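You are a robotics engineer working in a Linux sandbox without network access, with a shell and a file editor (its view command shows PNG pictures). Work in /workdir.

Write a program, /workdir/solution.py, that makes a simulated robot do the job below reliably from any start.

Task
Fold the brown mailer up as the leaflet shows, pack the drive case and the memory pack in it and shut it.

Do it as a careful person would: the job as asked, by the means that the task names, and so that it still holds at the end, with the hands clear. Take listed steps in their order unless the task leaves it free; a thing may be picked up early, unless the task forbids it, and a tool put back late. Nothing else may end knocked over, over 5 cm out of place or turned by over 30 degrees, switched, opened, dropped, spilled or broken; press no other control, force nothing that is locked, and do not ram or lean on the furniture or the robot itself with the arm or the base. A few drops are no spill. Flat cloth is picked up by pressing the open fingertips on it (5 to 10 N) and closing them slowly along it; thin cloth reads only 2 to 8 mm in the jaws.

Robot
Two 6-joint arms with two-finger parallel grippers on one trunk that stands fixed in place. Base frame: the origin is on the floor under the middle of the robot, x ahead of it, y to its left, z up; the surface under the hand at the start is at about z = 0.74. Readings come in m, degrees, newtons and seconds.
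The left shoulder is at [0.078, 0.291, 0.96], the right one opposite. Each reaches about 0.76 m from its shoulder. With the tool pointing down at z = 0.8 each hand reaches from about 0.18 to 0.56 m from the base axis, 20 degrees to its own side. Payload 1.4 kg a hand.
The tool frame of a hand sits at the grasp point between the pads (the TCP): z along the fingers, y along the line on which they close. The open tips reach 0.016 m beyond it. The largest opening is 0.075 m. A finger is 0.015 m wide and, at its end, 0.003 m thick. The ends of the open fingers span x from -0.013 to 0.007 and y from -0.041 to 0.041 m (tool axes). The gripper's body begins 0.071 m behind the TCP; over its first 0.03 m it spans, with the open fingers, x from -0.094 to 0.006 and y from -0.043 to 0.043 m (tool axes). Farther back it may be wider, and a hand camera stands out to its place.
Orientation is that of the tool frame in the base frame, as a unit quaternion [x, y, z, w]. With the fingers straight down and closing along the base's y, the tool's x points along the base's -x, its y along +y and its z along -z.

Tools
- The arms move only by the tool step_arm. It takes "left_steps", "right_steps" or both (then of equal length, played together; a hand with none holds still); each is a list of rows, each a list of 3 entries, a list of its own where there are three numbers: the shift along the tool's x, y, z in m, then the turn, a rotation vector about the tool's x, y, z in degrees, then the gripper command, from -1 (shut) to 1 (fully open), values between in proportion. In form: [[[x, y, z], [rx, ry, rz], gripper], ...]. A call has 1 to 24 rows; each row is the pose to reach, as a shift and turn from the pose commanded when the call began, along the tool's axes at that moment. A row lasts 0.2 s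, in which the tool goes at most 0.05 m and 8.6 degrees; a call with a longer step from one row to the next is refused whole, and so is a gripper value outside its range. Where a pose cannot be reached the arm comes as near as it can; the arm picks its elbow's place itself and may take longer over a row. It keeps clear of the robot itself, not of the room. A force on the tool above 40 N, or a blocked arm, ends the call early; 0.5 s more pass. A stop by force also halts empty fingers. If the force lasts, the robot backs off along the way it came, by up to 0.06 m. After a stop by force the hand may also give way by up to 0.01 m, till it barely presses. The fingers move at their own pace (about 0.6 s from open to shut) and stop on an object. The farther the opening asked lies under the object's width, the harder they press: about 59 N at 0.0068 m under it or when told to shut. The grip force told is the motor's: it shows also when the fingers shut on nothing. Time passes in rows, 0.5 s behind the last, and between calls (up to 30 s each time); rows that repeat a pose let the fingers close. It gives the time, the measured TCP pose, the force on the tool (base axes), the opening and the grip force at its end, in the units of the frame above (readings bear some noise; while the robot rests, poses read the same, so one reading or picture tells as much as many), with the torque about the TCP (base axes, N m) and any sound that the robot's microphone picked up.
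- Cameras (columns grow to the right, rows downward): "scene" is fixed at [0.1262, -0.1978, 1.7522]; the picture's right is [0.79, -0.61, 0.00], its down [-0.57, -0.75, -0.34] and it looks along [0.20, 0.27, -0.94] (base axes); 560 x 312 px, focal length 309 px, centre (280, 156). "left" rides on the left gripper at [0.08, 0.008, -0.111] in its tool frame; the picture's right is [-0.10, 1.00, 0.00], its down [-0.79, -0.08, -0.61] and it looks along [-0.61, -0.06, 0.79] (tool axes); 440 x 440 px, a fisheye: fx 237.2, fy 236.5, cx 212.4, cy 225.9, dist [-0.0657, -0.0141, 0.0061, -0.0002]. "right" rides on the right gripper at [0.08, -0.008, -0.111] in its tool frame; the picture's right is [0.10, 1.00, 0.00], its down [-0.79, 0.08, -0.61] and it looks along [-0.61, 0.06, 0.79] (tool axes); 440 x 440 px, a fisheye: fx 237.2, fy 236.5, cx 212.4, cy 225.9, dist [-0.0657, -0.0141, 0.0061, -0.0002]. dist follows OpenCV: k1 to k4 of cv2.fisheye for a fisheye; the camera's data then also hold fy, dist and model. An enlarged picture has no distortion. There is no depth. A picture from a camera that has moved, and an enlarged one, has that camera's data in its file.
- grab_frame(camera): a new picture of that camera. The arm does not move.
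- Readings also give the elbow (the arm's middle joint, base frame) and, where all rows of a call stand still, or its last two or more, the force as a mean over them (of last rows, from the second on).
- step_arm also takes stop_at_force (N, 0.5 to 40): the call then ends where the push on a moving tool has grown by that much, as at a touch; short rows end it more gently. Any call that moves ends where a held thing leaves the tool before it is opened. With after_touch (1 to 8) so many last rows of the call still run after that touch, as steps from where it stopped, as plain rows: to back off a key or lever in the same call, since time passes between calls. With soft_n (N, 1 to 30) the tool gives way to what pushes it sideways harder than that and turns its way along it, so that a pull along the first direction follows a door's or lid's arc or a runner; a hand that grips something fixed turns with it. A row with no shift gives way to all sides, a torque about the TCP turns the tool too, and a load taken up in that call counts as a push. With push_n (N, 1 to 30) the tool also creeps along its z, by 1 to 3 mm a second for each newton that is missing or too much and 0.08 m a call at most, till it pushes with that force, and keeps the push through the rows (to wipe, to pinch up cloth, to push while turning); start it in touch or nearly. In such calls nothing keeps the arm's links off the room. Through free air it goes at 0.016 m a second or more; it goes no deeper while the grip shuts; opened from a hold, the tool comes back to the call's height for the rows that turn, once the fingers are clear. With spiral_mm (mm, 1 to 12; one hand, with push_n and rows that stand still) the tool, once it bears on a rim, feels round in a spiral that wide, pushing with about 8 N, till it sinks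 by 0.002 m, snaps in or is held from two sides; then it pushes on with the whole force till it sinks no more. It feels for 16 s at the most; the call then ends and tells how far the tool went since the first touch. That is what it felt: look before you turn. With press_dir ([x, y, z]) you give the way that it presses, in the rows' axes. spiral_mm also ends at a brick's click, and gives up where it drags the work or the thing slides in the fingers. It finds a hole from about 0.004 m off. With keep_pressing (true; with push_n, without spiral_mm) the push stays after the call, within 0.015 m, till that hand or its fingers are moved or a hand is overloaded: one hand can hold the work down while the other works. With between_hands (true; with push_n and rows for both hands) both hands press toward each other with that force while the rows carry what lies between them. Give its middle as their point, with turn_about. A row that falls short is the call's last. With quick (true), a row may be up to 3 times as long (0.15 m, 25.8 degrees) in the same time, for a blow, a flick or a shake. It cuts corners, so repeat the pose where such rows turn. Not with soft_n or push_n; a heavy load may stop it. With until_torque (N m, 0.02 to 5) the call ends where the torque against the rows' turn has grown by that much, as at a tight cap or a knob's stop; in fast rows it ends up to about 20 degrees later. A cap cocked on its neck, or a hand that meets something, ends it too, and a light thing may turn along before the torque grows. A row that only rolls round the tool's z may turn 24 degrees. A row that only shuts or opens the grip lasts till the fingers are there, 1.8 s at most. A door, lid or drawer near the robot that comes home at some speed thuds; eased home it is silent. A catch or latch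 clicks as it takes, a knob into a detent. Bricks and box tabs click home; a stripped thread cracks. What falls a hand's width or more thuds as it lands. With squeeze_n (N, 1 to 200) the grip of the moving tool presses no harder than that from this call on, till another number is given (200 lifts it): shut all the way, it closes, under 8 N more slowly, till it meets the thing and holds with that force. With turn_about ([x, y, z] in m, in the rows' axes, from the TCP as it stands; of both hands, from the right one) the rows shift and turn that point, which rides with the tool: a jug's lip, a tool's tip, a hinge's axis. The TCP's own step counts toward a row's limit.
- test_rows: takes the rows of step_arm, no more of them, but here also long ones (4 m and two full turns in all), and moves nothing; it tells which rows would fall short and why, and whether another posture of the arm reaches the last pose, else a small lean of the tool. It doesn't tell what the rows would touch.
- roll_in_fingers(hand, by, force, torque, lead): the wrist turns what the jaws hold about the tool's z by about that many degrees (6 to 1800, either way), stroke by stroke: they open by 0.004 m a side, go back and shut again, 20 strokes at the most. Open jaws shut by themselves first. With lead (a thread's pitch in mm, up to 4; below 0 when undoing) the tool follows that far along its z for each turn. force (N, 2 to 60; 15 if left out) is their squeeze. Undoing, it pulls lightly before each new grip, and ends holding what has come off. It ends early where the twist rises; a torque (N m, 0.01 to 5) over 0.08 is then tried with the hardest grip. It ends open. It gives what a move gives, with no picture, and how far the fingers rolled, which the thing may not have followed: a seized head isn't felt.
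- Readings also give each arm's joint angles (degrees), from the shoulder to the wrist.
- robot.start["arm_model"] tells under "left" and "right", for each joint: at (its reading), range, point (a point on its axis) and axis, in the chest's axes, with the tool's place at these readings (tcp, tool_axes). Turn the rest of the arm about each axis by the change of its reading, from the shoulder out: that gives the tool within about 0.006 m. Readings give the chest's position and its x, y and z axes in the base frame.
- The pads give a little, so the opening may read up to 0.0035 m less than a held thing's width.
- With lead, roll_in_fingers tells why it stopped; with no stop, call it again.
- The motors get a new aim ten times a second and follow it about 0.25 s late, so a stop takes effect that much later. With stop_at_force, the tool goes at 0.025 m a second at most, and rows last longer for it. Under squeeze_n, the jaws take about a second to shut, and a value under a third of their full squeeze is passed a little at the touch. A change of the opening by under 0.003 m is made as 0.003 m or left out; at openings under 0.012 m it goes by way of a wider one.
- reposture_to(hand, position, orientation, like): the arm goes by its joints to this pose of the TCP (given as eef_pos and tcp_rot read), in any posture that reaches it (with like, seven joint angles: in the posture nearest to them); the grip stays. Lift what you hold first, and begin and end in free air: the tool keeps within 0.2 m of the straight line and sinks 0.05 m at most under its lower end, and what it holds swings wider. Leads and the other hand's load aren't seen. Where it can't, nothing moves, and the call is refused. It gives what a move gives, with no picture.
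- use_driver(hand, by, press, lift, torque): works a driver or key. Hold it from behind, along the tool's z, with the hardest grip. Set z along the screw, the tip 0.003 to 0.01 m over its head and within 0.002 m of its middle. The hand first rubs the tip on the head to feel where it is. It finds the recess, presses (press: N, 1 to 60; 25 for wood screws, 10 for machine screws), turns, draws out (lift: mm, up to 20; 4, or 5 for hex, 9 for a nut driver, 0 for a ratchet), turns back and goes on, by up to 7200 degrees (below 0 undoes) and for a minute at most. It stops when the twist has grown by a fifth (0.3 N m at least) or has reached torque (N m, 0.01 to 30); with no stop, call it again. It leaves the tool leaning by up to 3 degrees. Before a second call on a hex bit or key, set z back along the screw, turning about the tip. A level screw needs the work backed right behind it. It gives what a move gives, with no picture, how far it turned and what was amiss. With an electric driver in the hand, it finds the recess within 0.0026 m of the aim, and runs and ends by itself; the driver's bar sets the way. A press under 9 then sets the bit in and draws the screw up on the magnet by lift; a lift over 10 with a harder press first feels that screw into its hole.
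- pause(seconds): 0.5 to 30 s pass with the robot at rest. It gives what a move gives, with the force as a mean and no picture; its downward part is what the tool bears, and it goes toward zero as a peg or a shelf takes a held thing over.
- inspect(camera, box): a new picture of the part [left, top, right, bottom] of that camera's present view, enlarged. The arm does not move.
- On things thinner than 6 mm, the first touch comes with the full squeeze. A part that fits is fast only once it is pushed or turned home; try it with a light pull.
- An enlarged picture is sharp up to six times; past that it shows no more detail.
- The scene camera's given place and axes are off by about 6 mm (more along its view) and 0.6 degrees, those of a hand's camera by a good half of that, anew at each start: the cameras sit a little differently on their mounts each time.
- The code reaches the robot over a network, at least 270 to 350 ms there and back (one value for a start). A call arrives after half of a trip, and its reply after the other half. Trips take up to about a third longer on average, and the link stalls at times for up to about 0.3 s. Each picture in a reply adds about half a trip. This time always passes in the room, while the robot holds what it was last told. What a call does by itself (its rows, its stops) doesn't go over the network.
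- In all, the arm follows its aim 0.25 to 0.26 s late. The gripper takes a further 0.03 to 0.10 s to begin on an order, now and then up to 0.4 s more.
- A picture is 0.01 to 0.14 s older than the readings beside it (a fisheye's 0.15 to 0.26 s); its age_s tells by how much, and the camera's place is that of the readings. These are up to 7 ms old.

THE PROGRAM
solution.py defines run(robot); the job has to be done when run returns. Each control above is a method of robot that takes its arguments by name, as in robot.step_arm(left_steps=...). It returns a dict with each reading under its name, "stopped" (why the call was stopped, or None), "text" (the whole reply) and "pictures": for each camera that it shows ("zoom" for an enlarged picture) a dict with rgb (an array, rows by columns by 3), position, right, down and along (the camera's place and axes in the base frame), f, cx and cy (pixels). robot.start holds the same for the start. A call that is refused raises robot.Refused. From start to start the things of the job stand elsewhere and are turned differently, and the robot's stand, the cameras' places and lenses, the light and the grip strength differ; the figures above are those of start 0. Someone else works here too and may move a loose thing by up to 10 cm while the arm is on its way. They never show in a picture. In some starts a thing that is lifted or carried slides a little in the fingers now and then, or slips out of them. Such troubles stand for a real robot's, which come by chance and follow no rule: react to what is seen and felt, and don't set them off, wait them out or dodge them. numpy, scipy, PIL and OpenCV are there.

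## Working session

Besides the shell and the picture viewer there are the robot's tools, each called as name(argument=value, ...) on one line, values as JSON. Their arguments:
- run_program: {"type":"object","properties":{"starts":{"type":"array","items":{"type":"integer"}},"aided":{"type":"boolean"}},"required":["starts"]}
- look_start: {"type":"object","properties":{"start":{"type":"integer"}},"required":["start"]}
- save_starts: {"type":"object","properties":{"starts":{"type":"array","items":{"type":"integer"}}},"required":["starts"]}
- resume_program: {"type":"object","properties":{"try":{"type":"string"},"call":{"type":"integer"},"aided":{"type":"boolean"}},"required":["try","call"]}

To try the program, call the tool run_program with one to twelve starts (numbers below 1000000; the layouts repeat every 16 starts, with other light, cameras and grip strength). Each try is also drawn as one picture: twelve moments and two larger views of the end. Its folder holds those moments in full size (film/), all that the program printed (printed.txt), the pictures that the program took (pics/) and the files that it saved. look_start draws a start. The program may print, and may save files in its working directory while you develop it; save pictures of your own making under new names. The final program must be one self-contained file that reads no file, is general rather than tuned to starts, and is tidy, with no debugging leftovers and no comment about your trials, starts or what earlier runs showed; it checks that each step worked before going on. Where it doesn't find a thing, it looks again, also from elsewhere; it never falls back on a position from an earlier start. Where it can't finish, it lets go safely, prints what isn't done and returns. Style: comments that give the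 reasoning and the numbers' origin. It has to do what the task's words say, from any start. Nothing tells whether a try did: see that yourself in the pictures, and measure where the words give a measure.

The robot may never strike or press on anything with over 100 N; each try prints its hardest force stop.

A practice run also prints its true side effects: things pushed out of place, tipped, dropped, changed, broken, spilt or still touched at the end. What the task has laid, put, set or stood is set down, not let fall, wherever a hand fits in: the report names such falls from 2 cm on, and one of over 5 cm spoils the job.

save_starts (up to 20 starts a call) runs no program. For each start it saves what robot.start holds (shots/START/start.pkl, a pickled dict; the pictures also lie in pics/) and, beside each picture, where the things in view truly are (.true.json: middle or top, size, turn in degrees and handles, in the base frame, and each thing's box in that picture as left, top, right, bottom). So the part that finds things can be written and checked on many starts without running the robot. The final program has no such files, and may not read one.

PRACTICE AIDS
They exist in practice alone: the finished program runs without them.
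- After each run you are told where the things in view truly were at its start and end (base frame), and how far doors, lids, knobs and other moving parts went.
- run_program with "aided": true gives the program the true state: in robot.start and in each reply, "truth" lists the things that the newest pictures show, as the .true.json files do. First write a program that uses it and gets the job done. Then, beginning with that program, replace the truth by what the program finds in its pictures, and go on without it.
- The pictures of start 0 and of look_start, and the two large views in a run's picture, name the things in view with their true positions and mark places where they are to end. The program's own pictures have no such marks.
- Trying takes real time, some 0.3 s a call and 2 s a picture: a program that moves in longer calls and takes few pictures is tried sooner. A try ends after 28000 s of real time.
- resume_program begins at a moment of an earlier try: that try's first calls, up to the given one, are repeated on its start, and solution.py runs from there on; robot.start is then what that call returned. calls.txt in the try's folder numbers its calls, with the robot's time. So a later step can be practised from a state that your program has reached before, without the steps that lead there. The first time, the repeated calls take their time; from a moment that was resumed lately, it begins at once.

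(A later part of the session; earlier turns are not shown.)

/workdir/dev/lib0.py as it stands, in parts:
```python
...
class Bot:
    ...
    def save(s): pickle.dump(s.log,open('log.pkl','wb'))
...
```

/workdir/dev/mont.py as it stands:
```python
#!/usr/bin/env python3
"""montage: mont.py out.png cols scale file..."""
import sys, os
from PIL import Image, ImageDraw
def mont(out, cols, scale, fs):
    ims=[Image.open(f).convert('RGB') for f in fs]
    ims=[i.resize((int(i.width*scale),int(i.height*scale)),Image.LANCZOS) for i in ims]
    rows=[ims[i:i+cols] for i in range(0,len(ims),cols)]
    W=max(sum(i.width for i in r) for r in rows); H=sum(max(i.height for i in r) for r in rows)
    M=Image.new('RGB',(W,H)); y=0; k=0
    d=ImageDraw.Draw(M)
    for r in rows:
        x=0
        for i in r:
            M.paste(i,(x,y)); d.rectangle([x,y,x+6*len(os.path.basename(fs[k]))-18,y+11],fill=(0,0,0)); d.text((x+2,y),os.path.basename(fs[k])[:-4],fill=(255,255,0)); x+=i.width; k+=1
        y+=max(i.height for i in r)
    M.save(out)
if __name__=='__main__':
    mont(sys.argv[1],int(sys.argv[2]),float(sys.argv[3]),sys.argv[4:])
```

View /tmp/m4.png

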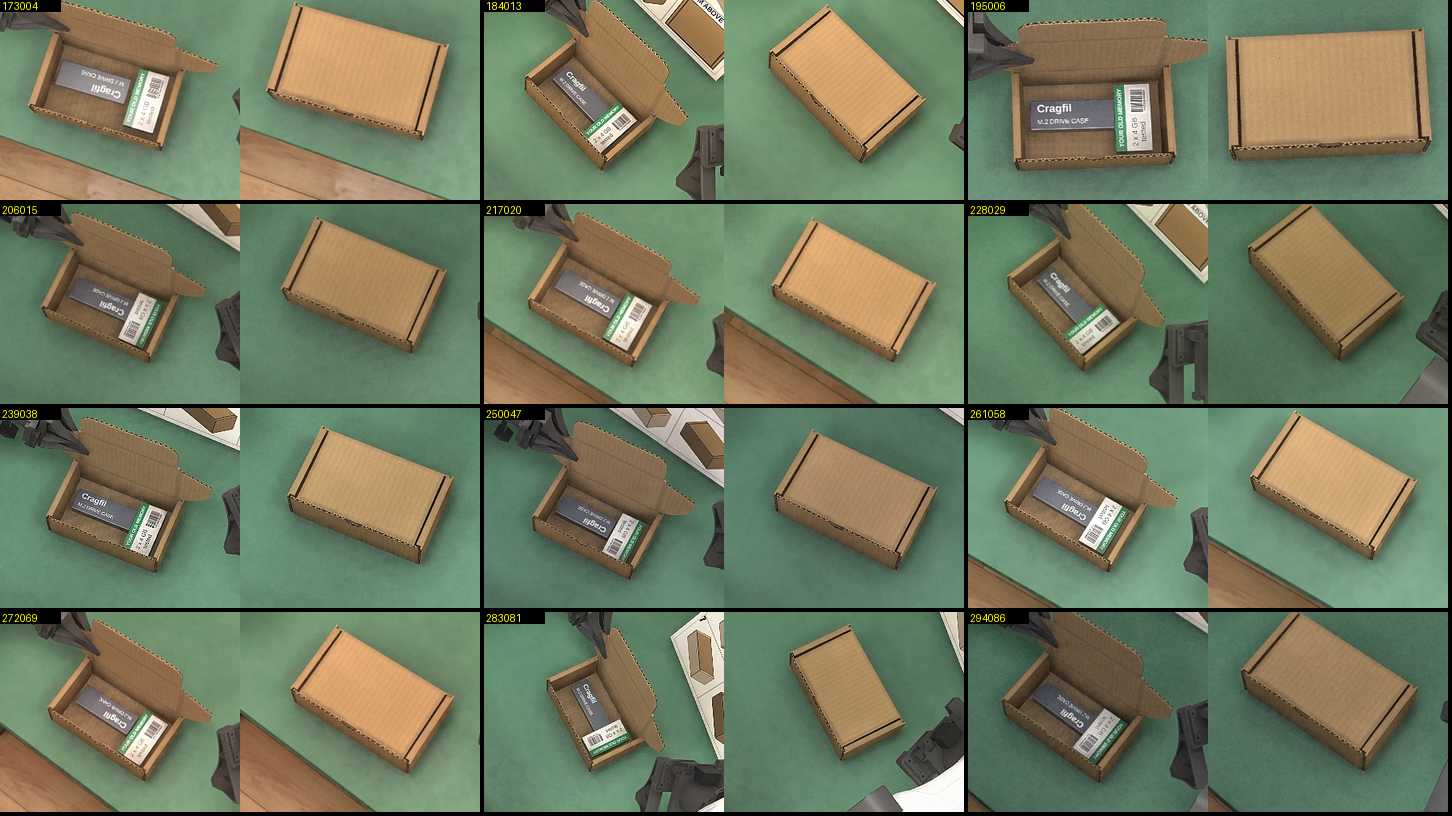

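```bash
cd /workdir/runs/109_start217020/pics; python3 /workdir/dev/mont.py /tmp/m5a.png 4 0.62 291_zoom.png 299_zoom.png 304_zoom.png 311_zoom.png 319_zoom.png 335_zoom.png 342_zoom.png 347_zoom.png; python3 /workdir/dev/mont.py /tmp/m5b.png 5 0.6 409_right.png 425_zoom.png 427_right.png 430_scene.png 437_right.png; python3 -c "
from PIL import Image
a=Image.open('/tmp/m5a.png');b=Image.open('/tmp/m5b.png')
M=Image.new('RGB',(max(a.width,b.width),a.height+b.height));M.paste(a,(0,0));M.paste(b,(0,a.height));M.save('/tmp/m5.png')"; grep -n "not in the fingers" /workdir/solution.py
```

```text
2021:        require(abs(self.arm[side].opening - item.size[1]) < 4, f"the {item.name} is not in the fingers")
```

View /tmp/m5.png

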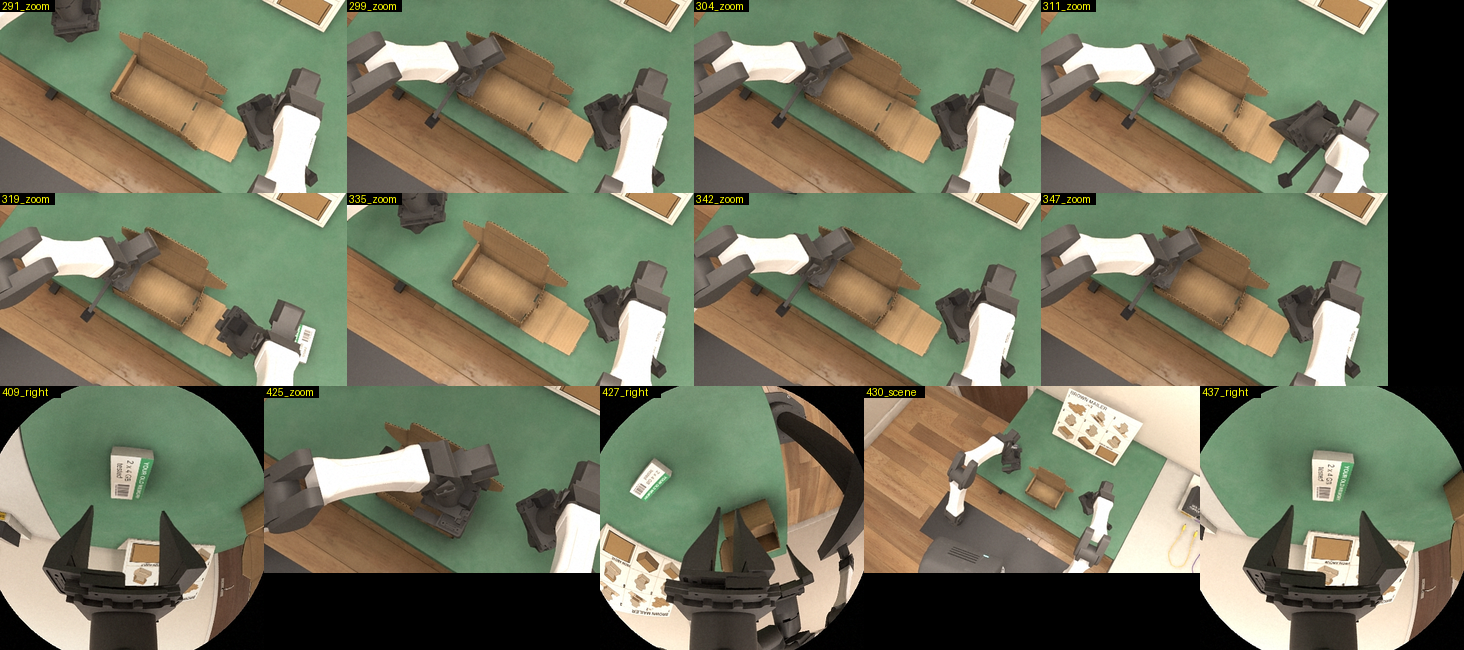

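```bash
cd /workdir; sed -n 1985,2130p solution.py; grep -n "def \|^class " solution.py | sed -n 95,175p
```

```text
                return max(options, key=lambda option: option[0])[1:]

    def pick(self, item, leans):
        """Take the item across its middle, after a last look from right above it."""
        rig = self.rig
        for _ in range(6):
            found = self.grasp(item, item.place, leans)
            require(found, f"no hand gets at the {item.name}")
            side, grasp = found
            arm, was = self.arm[side], item.place
            self.go(side, shifted(on_table(*was) @ grasp, 55 * Z), OPEN)
            view = rig.look(arm)
            place, score = item.find(view, Plan(was[:2], (170, 170), 2.0))
            if score < 0.55:
                self.stand_by(side)
                self.search(item)
                continue
            item.place = np.r_[place[:2], was[2] + wrap(place[2] - was[2], 180)]
            if np.abs(item.place - was).max() < 10:
                break
        T = on_table(*item.place) @ grasp
        near, low = shifted(T, 25 * Z), shifted(T, 8 * Z)
        rig.move({arm: stroke(arm.goal, near, 12) + stroke(near, low, 7)})
        rig.settle(arm)
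        rig.move({arm: stroke(low, T, 4)})
        for _ in range(4):      # a light grip shuts slowly
            before = arm.opening
            rig.move({arm: [(T, NO_LOAD, SHUT)] * 5}, squeeze_n=item.squeeze)
            if before - arm.opening < 0.5:
                break
        rig.carrying, item.in_hand = (side, item, T), apply(inv(T), item.points())
        self.holds(side, item)
        rig.move({arm: stroke(T, shifted(T, 18 * Z), 9)})
        return side, grasp

    def holds(self, side, item):
        require(abs(self.arm[side].opening - item.size[1]) < 4, f"the {item.name} is not in the fingers")

    def way_with(self, side, item, T):
        """The way to T through free air with the item in hand."""
        self.holds(side, item)
        return free_way(self.rig, self.arm[side], T, self.things(item), item.in_hand, 12)

    def lay_on_table(self, side, item, T):
        self.rig.move({self.arm[side]: self.way_with(side, item, shifted(T, 15 * Z))})
        self.set_down(side, item, T)
        self.stand_by(side)

    def back_off(self):
        """An item that is still in the fingers goes back to where it was taken from."""
        if self.rig.carrying:
            side, item, T = self.rig.carrying
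            item.in_hand = np.r_[item.in_hand, item.in_hand + 15 * Z]       # it may have slid down in them
            with suppress(Failed):
                self.lay_on_table(side, item, T)
        super().back_off()

    def set_down(self, side, item, T, clear=42):
        """Lower the item till it bears on what is under it, let go and rise clear of it."""
        rig, arm = self.rig, self.arm[side]
        self.holds(side, item)
        rig.move({arm: stroke(arm.goal, T, 5) + [(T, -1.5 * Z)] * 2})
        rig.carrying, loose = None, grip_for(item.size[1] + 7)
        rig.move({arm: [(T, NO_LOAD, loose)] * 4 + stroke(T, shifted(T, clear * Z), 8)})

    def shift(self, item, taken):
        """Put the item on the nearest free spot of the table outside the cells `taken`."""
        table, plan, taken = self.table, self.table.plan, taken | self.under_other(item)
        room = np.minimum(np.minimum(plan.distance(taken), table.leaflet - 30) - item.size[0] / 2, table.inside - 24)
        cost = np.linalg.norm(plan.xy - item.place[:2], axis=2) + 25 * np.maximum(15 - room, 0)
        cost[plan.xy[..., 1] * item.place[1] < 0] = np.inf
        spots = plan.xy[::3, ::3].reshape(-1, 2)[cost[::3, ::3].argsort(None)[:40]]
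        places = (np.r_[xy, -turn * np.sign(xy[1])] for xy in spots for turn in (10, 70))
        place = next((p for p in places if all(self.grasp(item, p, [lean]) for lean in (5, item.lean))), None)
        require(place is not None, f"there is no room to put the {item.name} aside")
        side, grasp = self.pick(item, (item.lean, 15, 30, 0))
        if grasp[0, 0] > 0:     # taken the other way round
            place[2] += 180
        self.lay_on_table(side, item, on_table(*place) @ grasp)
        item.place = place

    def clear_away(self, frames):
        """Move the items off where the blank, on its way through `frames`, and low hands will come."""
        plan = self.table.plan
        taken = plan.cover([rectangle(180, 330, -260, -100), rectangle(-60, 45, 200, 290)], frames[-1])
        taken |= plan.cover([rectangle(-90, 80, -225, 225), rectangle(-40, 55, -290, 290)], on_table(*BENCH))
        for F in frames:
            taken |= plan.cover(BLANK, F)
        for item in reversed(self.items):       # the case first: where it shines, it may pass for the pack
            self.search(item)
        for item in self.items:
            if (self.table.at(plan.distance(taken), item.points()).min() < 12
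                    or not self.grasp(item, item.place, [item.lean])):
                self.shift(item, taken)

    def in_box(self, item, side, *spot, turn=0.0):
        """The hand that has the item at a spot of the mailer; it leans away from the lid."""
        R = rot(-Y, item.roll) @ rot(Z, turn - item.turn * side)
        return self.box.frame @ pose(spot, R) @ hand(Z, 0, item.lean)

    def lies_inside(self, item, side, level=THICK):
        """Look into the mailer from above, and note where in it the item lies, if it does."""
        box = self.box
        self.go(side, box.hand(side, (-30, -35, 100), -90, 15, -90), OPEN)
        self.look()
        plan, view = Plan(box.place[:2], (130, 160), 2.0), self.rig.look(self.arm[side])
        # Only turns count at which it fits between front and back wall; so the pack cannot pass for the case.
        turns = [box.place[2] + a for a in range(0, 180, 3) if np.abs(polar(1, a)) @ item.size[:2] < 103]
        place, score = item.find(view, plan, plan.cover([rectangle(-45, 45, -70, 70)], box.frame), level, turns)
        if score > 0.42:        # walls and fingers hide a part of it
            item.place, item.packed = None, place_of(inv(box.frame) @ on_table(*place))
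        self.stand_by(side)
        return item.packed is not None

    def fell_inside(self, item, level=THICK):
        """After a failure the item may be in the mailer all the same; if not, it is sought on the table."""
        if self.again and not self.lies_inside(item, 1 if self.again % 2 else -1, level):
            self.search(item)
        return item.packed is not None

    def put(self, item, u, v, z):
        """Carry the item to the mailer's side, over the wall and down to (u, v, z) in it."""
        rig = self.rig
        if not self.grasp(item, item.place, [item.lean]):       # it was moved, or has slipped, close to something
            self.shift(item, self.table.plan.cover([rectangle(-90, 80, -190, 190)], self.box.frame))
        side, _ = self.pick(item, [item.lean])
        arm = self.arm[side]

        def through(path, *legs):
            for *spot, speed in legs:
                path += stroke(path[-1], self.in_box(item, side, *spot), speed)
            rig.move({arm: path})

        through(self.way_with(side, item, self.in_box(item, side, -20, 200 * side, 18)),
                (-20, 195 * side, 95, 24), (u - 10, 0.6 * v, 95, 24))
        self.holds(side, item)
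        self.look()
        for legs in (((u - 5, 0.6 * v, 95, 12), (u, 0.6 * v, 74, 10)), ((u, 0.6 * v, 40, 10),), ((u, v, z, 6),)):
            through([arm.goal], *legs)
            rig.settle(arm)
        return side

    def pack_memory(self):
        """The memory pack goes crosswise to the end of the mailer that is nearer to it."""
        rig, box, item = self.rig, self.box, self.items[0]
        if self.fell_inside(item):
821:    def search_widely(self):
826:    def targets(self, view, evidence, uv, reach):
846:    def refine(self, x):
855:        def shifted_corners(x):
858:        def residual(x):
869:def fit_mailer(box, views, folds, table):
892:def grip_for(opening):
896:def hand(tip, heading, lean=0.0, toward=0.0):
906:def stroke(A, B, speed, turn=6.0):
913:def step_row(shift, grip):
918:class Rig:
921:    def __init__(self, robot):
930:    def send(self, commands, **options):
959:    def halted(self):
964:    def pause(self, seconds):
970:    def rows(commands, first, length):
986:    def take(self, reply):
994:    def move(self, paths, **options):
1010:    def settle(self, arm):
1026:    def find_command(self, arm):
1038:    def look(self, arm):
1050:    def overview(self, P=None):
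1082:def hand_parts(opening):
1087:def hand_points(T, opening):
1091:def forearm_points(arm, q, first=2):
1098:def hide_arm(view, arm, T):
1112:def gap_to_stand(T):
1119:def free_way(rig, arm, T, things, held=np.empty((0, 3)), wanted=22.0):
1129:    def gaps(P, q):
1163:def swing(arm, A, q, B, speed=24):
1171:    def at(f):
1185:def fly(rig, goals):
1191:def park(rig, *arms):
1195:def look_down(rig, arm):
1201:def spot_blank(rig, doubt):
1213:def sight_blank(view, place, widely):
1221:def calibrate(rig, place):
1261:def confirm(rig, place):
1279:def survey(rig):
1299:class Work:
1302:    def __init__(self, rig):
1310:    def way(self, side, v):
1314:    def things(self, but=None):
1319:    def reach(self, side, T, grip=None):
1325:    def go(self, side, T, grip=None):
1329:    def stand_by(self, side):
1335:    def rise(self, side, by):
1339:    def back_off(self):
1354:    def come_down(self, side, T, force, grip):
1360:    def hold_floor(self, side, spot, heading, lean, toward, force):
1367:    def press(self, side, force):
1371:    def dwell(self, seconds):
1375:    def look(self, expected=None):
1385:    def review(self, *names):
1389:    def pinched(self, side, what):
1393:    def hold(self, side):
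1399:    def track(self):
1406:    def carry(self, place):
1412:    def let_go(self, side, by):
1420:    def tipped(self, corner, sideways, forward):
1425:    def against(self, T, force):
1431:    def push(self, arm, path):
1442:class Walls(Work):
1453:    def footing(self, frame):
1457:    def flat_place(self):
1462:        def room(place):
1469:    def creased_place(self):
1474:    def drag_frames(self, goal):
1482:    def drag(self, goal):
1498:    def slide(self, goal, within):
1507:    def open_side(self, side, top, push):
1511:        def at(deg, extra=0.0):
1515:        def load(deg, radial, lift):
1529:    def pinch_side(self, side, lean=56):
1540:    def lid_finger(self, deg, r, hinge=54):
1547:    def get_under_lid(self):
1562:    def crease_front(self, top=80):
1577:    def crease_back(self, top=65):
1586:    def force_on(self, arm, T, way, first, most, travel):
1595:    def front_finger(self, deg, r=47):
1601:    def overfold_front(self, extra):
```

```bash
cd /workdir; awk '$1>=270 && $1<=345' runs/109_start217020/calls.txt | tr '\n' ';' | sed 's/ s / /g'; echo; cat runs/109_start217020/pics/319_zoom.json | head -c 600; echo
```

```text
270 541.7 inspect;271 542.2 grab_frame;272 542.6 grab_frame;273 547.5 step_arm;274 552.2 step_arm;275 558.0 pause;276 560.8 step_arm;277 561.1 inspect;278 561.5 grab_frame;279 562.0 grab_frame;280 564.3 step_arm;281 569.1 step_arm;282 571.1 step_arm;283 572.9 step_arm;284 574.9 step_arm;285 576.7 step_arm;286 579.6 step_arm;287 581.4 step_arm;288 583.2 step_arm;289 586.3 step_arm;290 588.1 step_arm;291 589.9 step_arm;292 590.2 inspect;293 590.6 grab_frame;294 591.1 grab_frame;295 595.4 step_arm;296 597.2 step_arm;297 599.4 step_arm;298 601.2 step_arm;299 601.5 inspect;300 602.0 grab_frame;301 602.4 grab_frame;302 604.1 step_arm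;303 605.3 step_arm;304 605.6 inspect;305 606.1 grab_frame;306 606.5 grab_frame;307 609.0 step_arm;308 614.3 step_arm;309 616.5 step_arm;310 617.7 step_arm;311 618.0 inspect;312 618.4 grab_frame;313 618.9 grab_frame;314 622.5 step_arm;315 626.3 pause;316 626.6 inspect;317 627.0 grab_frame;318 627.5 grab_frame;319 629.7 step_arm;320 631.1 step_arm;321 632.5 step_arm;322 633.9 step_arm;323 635.4 step_arm;324 636.9 step_arm;325 638.3 step_arm;326 639.8 step_arm;327 642.2 step_arm;328 644.0 step_arm;329 646.1 step_arm;330 647.3 step_arm;331 648.7 step_arm;332 650.3 step_arm;333 651.5 step_arm;334 654.7 step_arm;335 656.7 step_arm;336 658.5 step_arm;337 659.5 step_arm;338 660.5 step_arm;339 661.5 step_arm;340 664.5 step_arm;341 668.4 pause;342 670.4 step_arm;343 671.6 step_arm;344 673.4 step_arm;345 675.6 step_arm;
{"position": [0.0778, -0.1387, 2.156], "right": [0.5183, -0.8552, 0.0], "down": [-0.8148, -0.4938, -0.3037], "along": [0.2598, 0.1574, -0.9528], "f": 976.1, "cx": 207.1, "cy": 107.0, "age_s": 0.031}
```

```bash
cd /workdir; cat dev/src/74_sides.py; cat dev/src/80_run.py; ls runs/109_start217020 runs/107_start316 | head -40
```

```text
# ------------------------------------------------------------------ ears and side walls

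class Sides(Work):
    """Leaflet, steps 3 to 5, first on the left and then on the right."""

    def pinch_front(self, side):
        """Take the standing front wall from above; that holds the mailer and keeps the wall up.

        It is held 3 degrees short of upright: 1 degree past it, the side's inner wall lands on its edge.
        """
        T = self.box.hand(side, (-56.6, 57, 40), -90, 31, -90, roll=3)
        over = T @ pose(-60 * Z)
        self.rig.move({self.arm[side]: self.reach(side, over, grip_for(56)) + [over] + stroke(over, T, 12)
                       + [(T, NO_LOAD, SHUT)] * 6})
        self.pinched(side, "the front wall")

    def ear_finger(self, wall, side, deg, clear=0.0):
        """Shut fingers against the outside of an ear that is folded by `deg`."""
        ear, along = (wall + " ear", side), np.interp(deg, (85, 125), (126, 133))
        # Past a right angle the push would lay the back wall over, so by then the finger is low down.
        spot = (-82 if wall == "front" else np.interp(deg, (50, 115), (80, 70)), side * along, -4 - clear)
        at = apply(self.box.panel_poses({ear: deg}, np.eye(4))[ear], spot) * (1, side, 1)
        if wall == "front":
            return self.box.hand(side, at, -85, 46, -80)
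        return self.box.hand(side, at, np.interp(deg, (0, 118, 146), (-12, 32, 46)), 50,
                             np.interp(deg, (0, 118, 146), (-100, -56, -42)))

    def fold_ear(self, wall, side, top):
        rig, arm = self.rig, self.arm[side]
        now = self.box.fold[wall + " ear", side]

        def push(deg):
            T, ahead = (self.ear_finger(wall, side, deg, c) for c in (0, -1))
            return T, 1.6 * (ahead - T)[:3, 3]

        first = self.ear_finger(wall, side, now, 14)
        before = shifted(first, self.way(side, (0, 45, 35)))
        rig.move({arm: self.reach(side, before, SHUT) + stroke(before, first, 15)})
        rig.move({arm: [push(a) for a in steps(now, top, 8)] + [push(top)]})
        self.dwell(5)
        note(self, arm, 'dwelt')  # dbg
        path = [self.ear_finger(wall, side, a) for a in steps(top, 75, 12)]
        rig.move({arm: path + stroke(path[-1], shifted(path[-1], self.way(side, (0, 65, 55))), 20)})

    def nudge_lid(self, side):
        """Push the lid upright by a wing, so that the back wall stands as steep as it can."""
        def at(deg, v=108):
            u, z = polar(123, deg)
            return self.box.hand(side, (54 + u, v, z), 0, 55, -90)

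        first = self.box.fold["back"] - 15
        beside = at(first, 165)
        self.rig.move({self.arm[side]: self.reach(side, beside, SHUT) + stroke(beside, at(first), 20)
                       + [at(a) for a in (*steps(first, 93, 4), *steps(93, 77, 3))] + stroke(at(77), at(68, 165), 20)})

    def side_hand(self, side, v, z, opening, lean):
        """Fingers across a side wall, the end of the outer one's pad at (v, z)."""
        T = self.box.hand(side, (-22, v, z), 0, lean, -90, (0, opening / 2, TIP))
        tip = apply(T, (0, side * opening / 2, TIP))
        R = rot(self.way(1, -Y), np.interp(v, (105, 145), (18, 0)))     # keeps the motor off the lid
        return pose(tip - R @ tip, R) @ T

    def side_rows(self, side, rows):
        """Waypoints from rows of (v, z, opening, lean, push along v, push along z)."""
        return [(self.side_hand(side, *row[:4]), self.way(side, (0, *row[4:])), grip_for(row[2]))
                for row in rows]

    def get_under_side(self, side):
        """Slide the shut fingers along the table till they are under the outer wall."""
        first = self.side_hand(side, 238, 6, 0, 50)
        over = shifted(first, 60 * Z)
        self.rig.move({self.arm[side]: self.reach(side, over, SHUT) + stroke(over, first, 15) + self.side_rows(
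            side, [(v, 6, 0, 50, np.interp(v, (150, 180), (-2, 0)), 0) for v in steps(238, 150, 11)])})

    def raise_side(self, side):
        """Push the outer wall upright."""
        rows = []
        for a in steps(8, 92, 7):
            (v, z), (dv, dz) = polar(53, a), polar(1, a + 90)
            rows.append((93 + v - 4 * dv, 1.4 + z - 4 * dz, 0, 53, 2.5 * dv, 2.5 * dz))
        self.rig.move({self.arm[side]: self.side_rows(side, rows)})
        self.dwell(3)

    def roll_side(self, side):
        """One finger rolls the inner wall over the ears and down while the other keeps the outer up."""
        rig, arm = self.rig, self.arm[side]

        def by_inner(v, z, opening, lean, *push):
            dv, dz = polar(opening, -lean)
            return (v + dv, z + dz, opening, lean, *push)

        first = 86 + 0.65 * (self.box.fold["top", side] + self.box.fold["inner", side])
        v, z = polar(17, first)
        rig.move({arm: self.side_rows(side, [by_inner(*row, 55, -2, lift) for *row, lift in (
            (96, 60, 6, 1.3), (96, 68, 14, 1.3), (95, 74, 22, 1.3),
            (93 + v, 62.6 + z, 30, 1), (93 + v, 62.6 + z, 30, 0.5))])})
        note(self, arm, 'up', (0, -side * arm.opening / 2, TIP))  # dbg
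        over = []
        for a in steps(first, 215, 7):
            r, lean = np.interp(a, (first, 180), (17, 22)), np.interp(a, (120, 160, 215), (55, 40, 0))
            v, z = polar(r, a)
            opening = max(30 * (a < 170), (np.interp(a, (160, 190), (7, 0.5)) - v) / np.cos(lean * DEG))
            dv, dz = polar(np.interp(a - first, (0, 25), (2.5, 150 / r)), a + 88)
            over.append(by_inner(93 + v, 62.6 + z, opening, lean, min(dv, -1), dz))
        for i in range(0, len(over), 3):        # short calls let the soft arm keep up
            rig.move({arm: self.side_rows(side, over[i:i + 3])})
            note(self, arm, i, (0, -side * arm.opening / 2, TIP))  # dbg
        self.box.fold.update({("top", side): 55, ("inner", side): 45})      # if it were let go now

    def clamp_side(self, side):
        """Reach down both faces of the rolled wall and squeeze; gripped higher up, the tabs jam on the floor."""
        rig, arm = self.rig, self.arm[side]
        deep = self.side_hand(side, 95, 17, 32, 0)
        for force in (1.5, 3, 4.5):
            rig.move({arm: [(T, -force * Z, grip_for(32)) for T in stroke(arm.goal, deep, 6) + [deep] * 2]})
            note(self, arm, 'deep', (0, side * arm.opening / 2, TIP))  # dbg
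            rig.move({arm: [(self.side_hand(side, 95, 17, g, 0), -Z, SHUT) for g in (24, 15, 9, 9, 9)]})
            note(self, arm, f'shut {arm.opening}')  # dbg
            if 7 < arm.opening < 10.5:      # three layers of card
                return
        raise Failed("the side wall did not close round the ears")

    def click_tabs(self, side):
        """Push the inner wall down in a loosened grip, and rock it till its tabs find their slots."""
        rig, arm, heard = self.rig, self.arm[side], self.rig.clicks

        def rocked(deg, torque, force):
            T = self.side_hand(side, 95 + 0.8 * deg, 17, 9 + 0.8 * deg, -deg)
            return T, np.r_[-force * Z, torque * side * self.way(1, X)]

        rig.move({arm: [rocked(0, 0, f) for f in (0, 0, 5, 10, 15, 20)]}, squeeze_n=18)
        for deg, torque in ((1, 0.5), (2, 0.9), (4, 1.0), (6, 1.0), (9, 1.0)):
            rig.move({arm: [rocked(deg, torque, 20)] * 2})
            note(self, arm, deg)  # dbg
            if rig.clicks > heard:
                break
        rig.move({arm: [rocked(0, torque * f, 20 * f) for f in (0.7, 0.4, 0, 0)]})
        rig.move({arm: [arm.goal] * 2}, squeeze_n=200)

    def take_side(self, side):
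        """Take a finished side wall from above."""
        self.go(side, self.side_hand(side, 104, 88, 32, 0), grip_for(32))
        self.rig.move({self.arm[side]: [self.side_hand(side, 104, z, 32, 0) for z in steps(88, 45, 10)]})
        self.clamp_side(side)

    def secure(self, side):
        """Hold the mailer on the bench: the right hand by the front wall, the left by its finished side."""
        if self.holder is self.arm[side]:
            return
        if self.holder:             # the left hand has just closed its side and is still shut on it
            self.let_go(-side, 70)
        elif side < 0:
            self.stand_by(1)
            if self.again:
                self.review("front", ("outer", 1))
            self.pinch_front(side)
        else:
            self.review(("outer", -1))
            self.take_side(side)
        self.look({"front": 88, "back": 88})
        self.hold(side)
        self.carry(BENCH)
        self.press(side, 12.5 - 1.5 * side)
        self.review("back", ("back ear", -side), ("front ear", -side))

    def fold_ears(self, side):
        box = self.box
        self.secure(-side)
        for wall, top in (("back", 146), ("front", 134)):
            ear = wall + " ear", side
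            if box.fold[ear] < 60:      # an ear that the finger has kept hold of rests at 82 to 85 degrees
                self.fold_ear(wall, side, top)
                self.look({ear: 83, "back": 86})
                require(box.fold[ear] > 60, "an ear did not stay folded")

    def close_side(self, side):
        rig, box = self.rig, self.box
        self.secure(-side)
        if side > 0:
            self.nudge_lid(side)
            self.look({"back": 87, ("inner", side): box.fold["inner", side]})
            require(box.fold["back"] > 80, "the back wall has sunk back")
            self.get_under_side(side)
        else:                       # this side lies flat, so the mailer is tipped to let the finger under it
            flat = rig.left.goal
            high = self.tipped(np.array([0, 94, 0]), -12, 0) @ flat
            rig.move({rig.left: [flat] + stroke(flat, high, 12, 3)})
            self.get_under_side(side)
            rig.move({rig.left: stroke(high, flat, 12, 2)})
            self.press(1, 12)
            self.look({("outer", side): 28})
            require(box.fold["outer", side] > 12, "the finger did not get under the side")
        self.raise_side(side)
        self.look({("outer", side): 90})
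        require(box.fold["outer", side] > 75, "the side wall did not come up")
        heard = rig.clicks
        self.roll_side(side)
        for _ in range(3):
            self.clamp_side(side)
            self.click_tabs(side)
            if rig.clicks > heard:
                box.fold.update({(part, side): 90 for part in ("outer", "top", "inner")})
                return
        raise Failed("the tabs did not click")

    def press_ridge(self, side):
        """Let go of a side and press its ridge level, on the inner edge; if the tips slip off it, farther out.

        The tabs click when they are 1 mm in their slots; some 20 N take them in fully.
        """
        rig, arm = self.rig, self.arm[side]
        middle = side * apply(inv(self.box.frame) @ arm.loaded_pose(), TIP * Z)[1]
        self.let_go(side, 75)
        rig.move({arm: [(arm.goal, NO_LOAD, SHUT)] * 3})
        for inward in (3.5, 1):
            over, T = (self.side_hand(side, middle - inward, z, 0, 0) for z in (76, 66))
            rig.move({arm: stroke(arm.goal, over, 6)})
            rig.settle(arm)
            note(self, arm, f'over {middle:.1f}')  # dbg
            rig.move({arm: stroke(over, T, 4) + [(T, -f * Z) for f in steps(0, 22, 3)]})
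            self.dwell(3)
            note(self, arm, 'ridge')  # dbg
            on_it = arm.tip()[2] > TABLE + 54
            self.rise(side, 25)
            if on_it:
                break

    def press_home(self):
        """Each hand presses its ridge while the other keeps the mailer from tipping; then the sides must hold."""
        if not self.again:
            self.press_ridge(-1)
            self.take_side(-1)
            self.press_ridge(1)
            self.let_go(-1, 70)
        for side in self.arm:
            self.stand_by(side)
        upright = {("outer", side): 90 for side in self.arm}
        self.look({"lid": 0, **upright})
        require(all(self.box.fold[wall] > 80 for wall in upright), "a side has come open")
        self.box.fold.update(upright)


# ------------------------------------------------------------------ the job

class Job(Walls, Packing, Lid):
    def make_room(self):
        self.clear_away(self.drag_frames(self.flat_place()))

    def agenda(self):
        """What is to be done, in the leaflet's order: (words, method, arguments)."""
        return [("making room round the mailer", self.make_room),
                ("creasing the front and back wall", self.crease),
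                ("standing the front wall up", self.stand_front),
                ("standing the back wall up", self.stand_back),
                ("folding the left ears in", self.fold_ears, 1),
                ("closing the left side", self.close_side, 1),
                ("folding the right ears in", self.fold_ears, -1),
                ("closing the right side", self.close_side, -1),
                ("pressing the sides home", self.press_home),
                ("packing the memory pack", self.pack_memory),
                ("packing the drive case", self.pack_drive),
                ("folding the flap", self.fold_flap),
                ("folding the left wing", self.fold_wing, 1),
                ("folding the right wing", self.fold_wing, -1),
                ("shutting the lid", self.shut)]

    def succeeds(self, words, step, *arguments):
        """Run a step. After a failure the hands let go, and it begins anew with a look at how things are."""
        keep(self, step.__name__ + ''.join('LR'[a < 0] for a in arguments))  # dbg
        for self.again in range(5):
            try:
                step(*arguments)
                return True
            except (Failed, ValueError) as why:     # the latter from a fit that had nothing to go on
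                print(f"Trouble in {words}: {why}.")
                trouble()  # dbg
                self.back_off()
        return False

    def do(self, agenda):
        for i, step in enumerate(agenda):
            if not self.succeeds(*step):
                print("Not done: " + ", ".join(words for words, *_ in agenda[i:]) + ".")
                return
        print("The mailer is folded, packed and shut.")


def run(robot):
    job = Job(Rig(robot))
    try:
        job.box, job.table = survey(job.rig)
    except Failed as why:
        print(f"Nothing is done: {why}.")
        return
    job.do(job.agenda())
runs/107_start316:
calls.txt
close_sideL.pkl
close_sideR.pkl
crease.pkl
film
film.png
fold_earsL.pkl
fold_earsR.pkl
fold_flap.pkl
fold_wingL.pkl
fold_wingR.pkl
item01.pkl
item02.pkl
item03.pkl
item04.pkl
item05.pkl
item06.pkl
log.txt
look01.pkl
look02.pkl
look03.pkl
look04.pkl
look05.pkl
look06.pkl
look07.pkl
look08.pkl
look09.pkl
look10.pkl
look11.pkl
look12.pkl
look13.pkl
look14.pkl
look15.pkl
look16.pkl
look17.pkl
look18.pkl
look19.pkl
look20.pkl
look21.pkl
```

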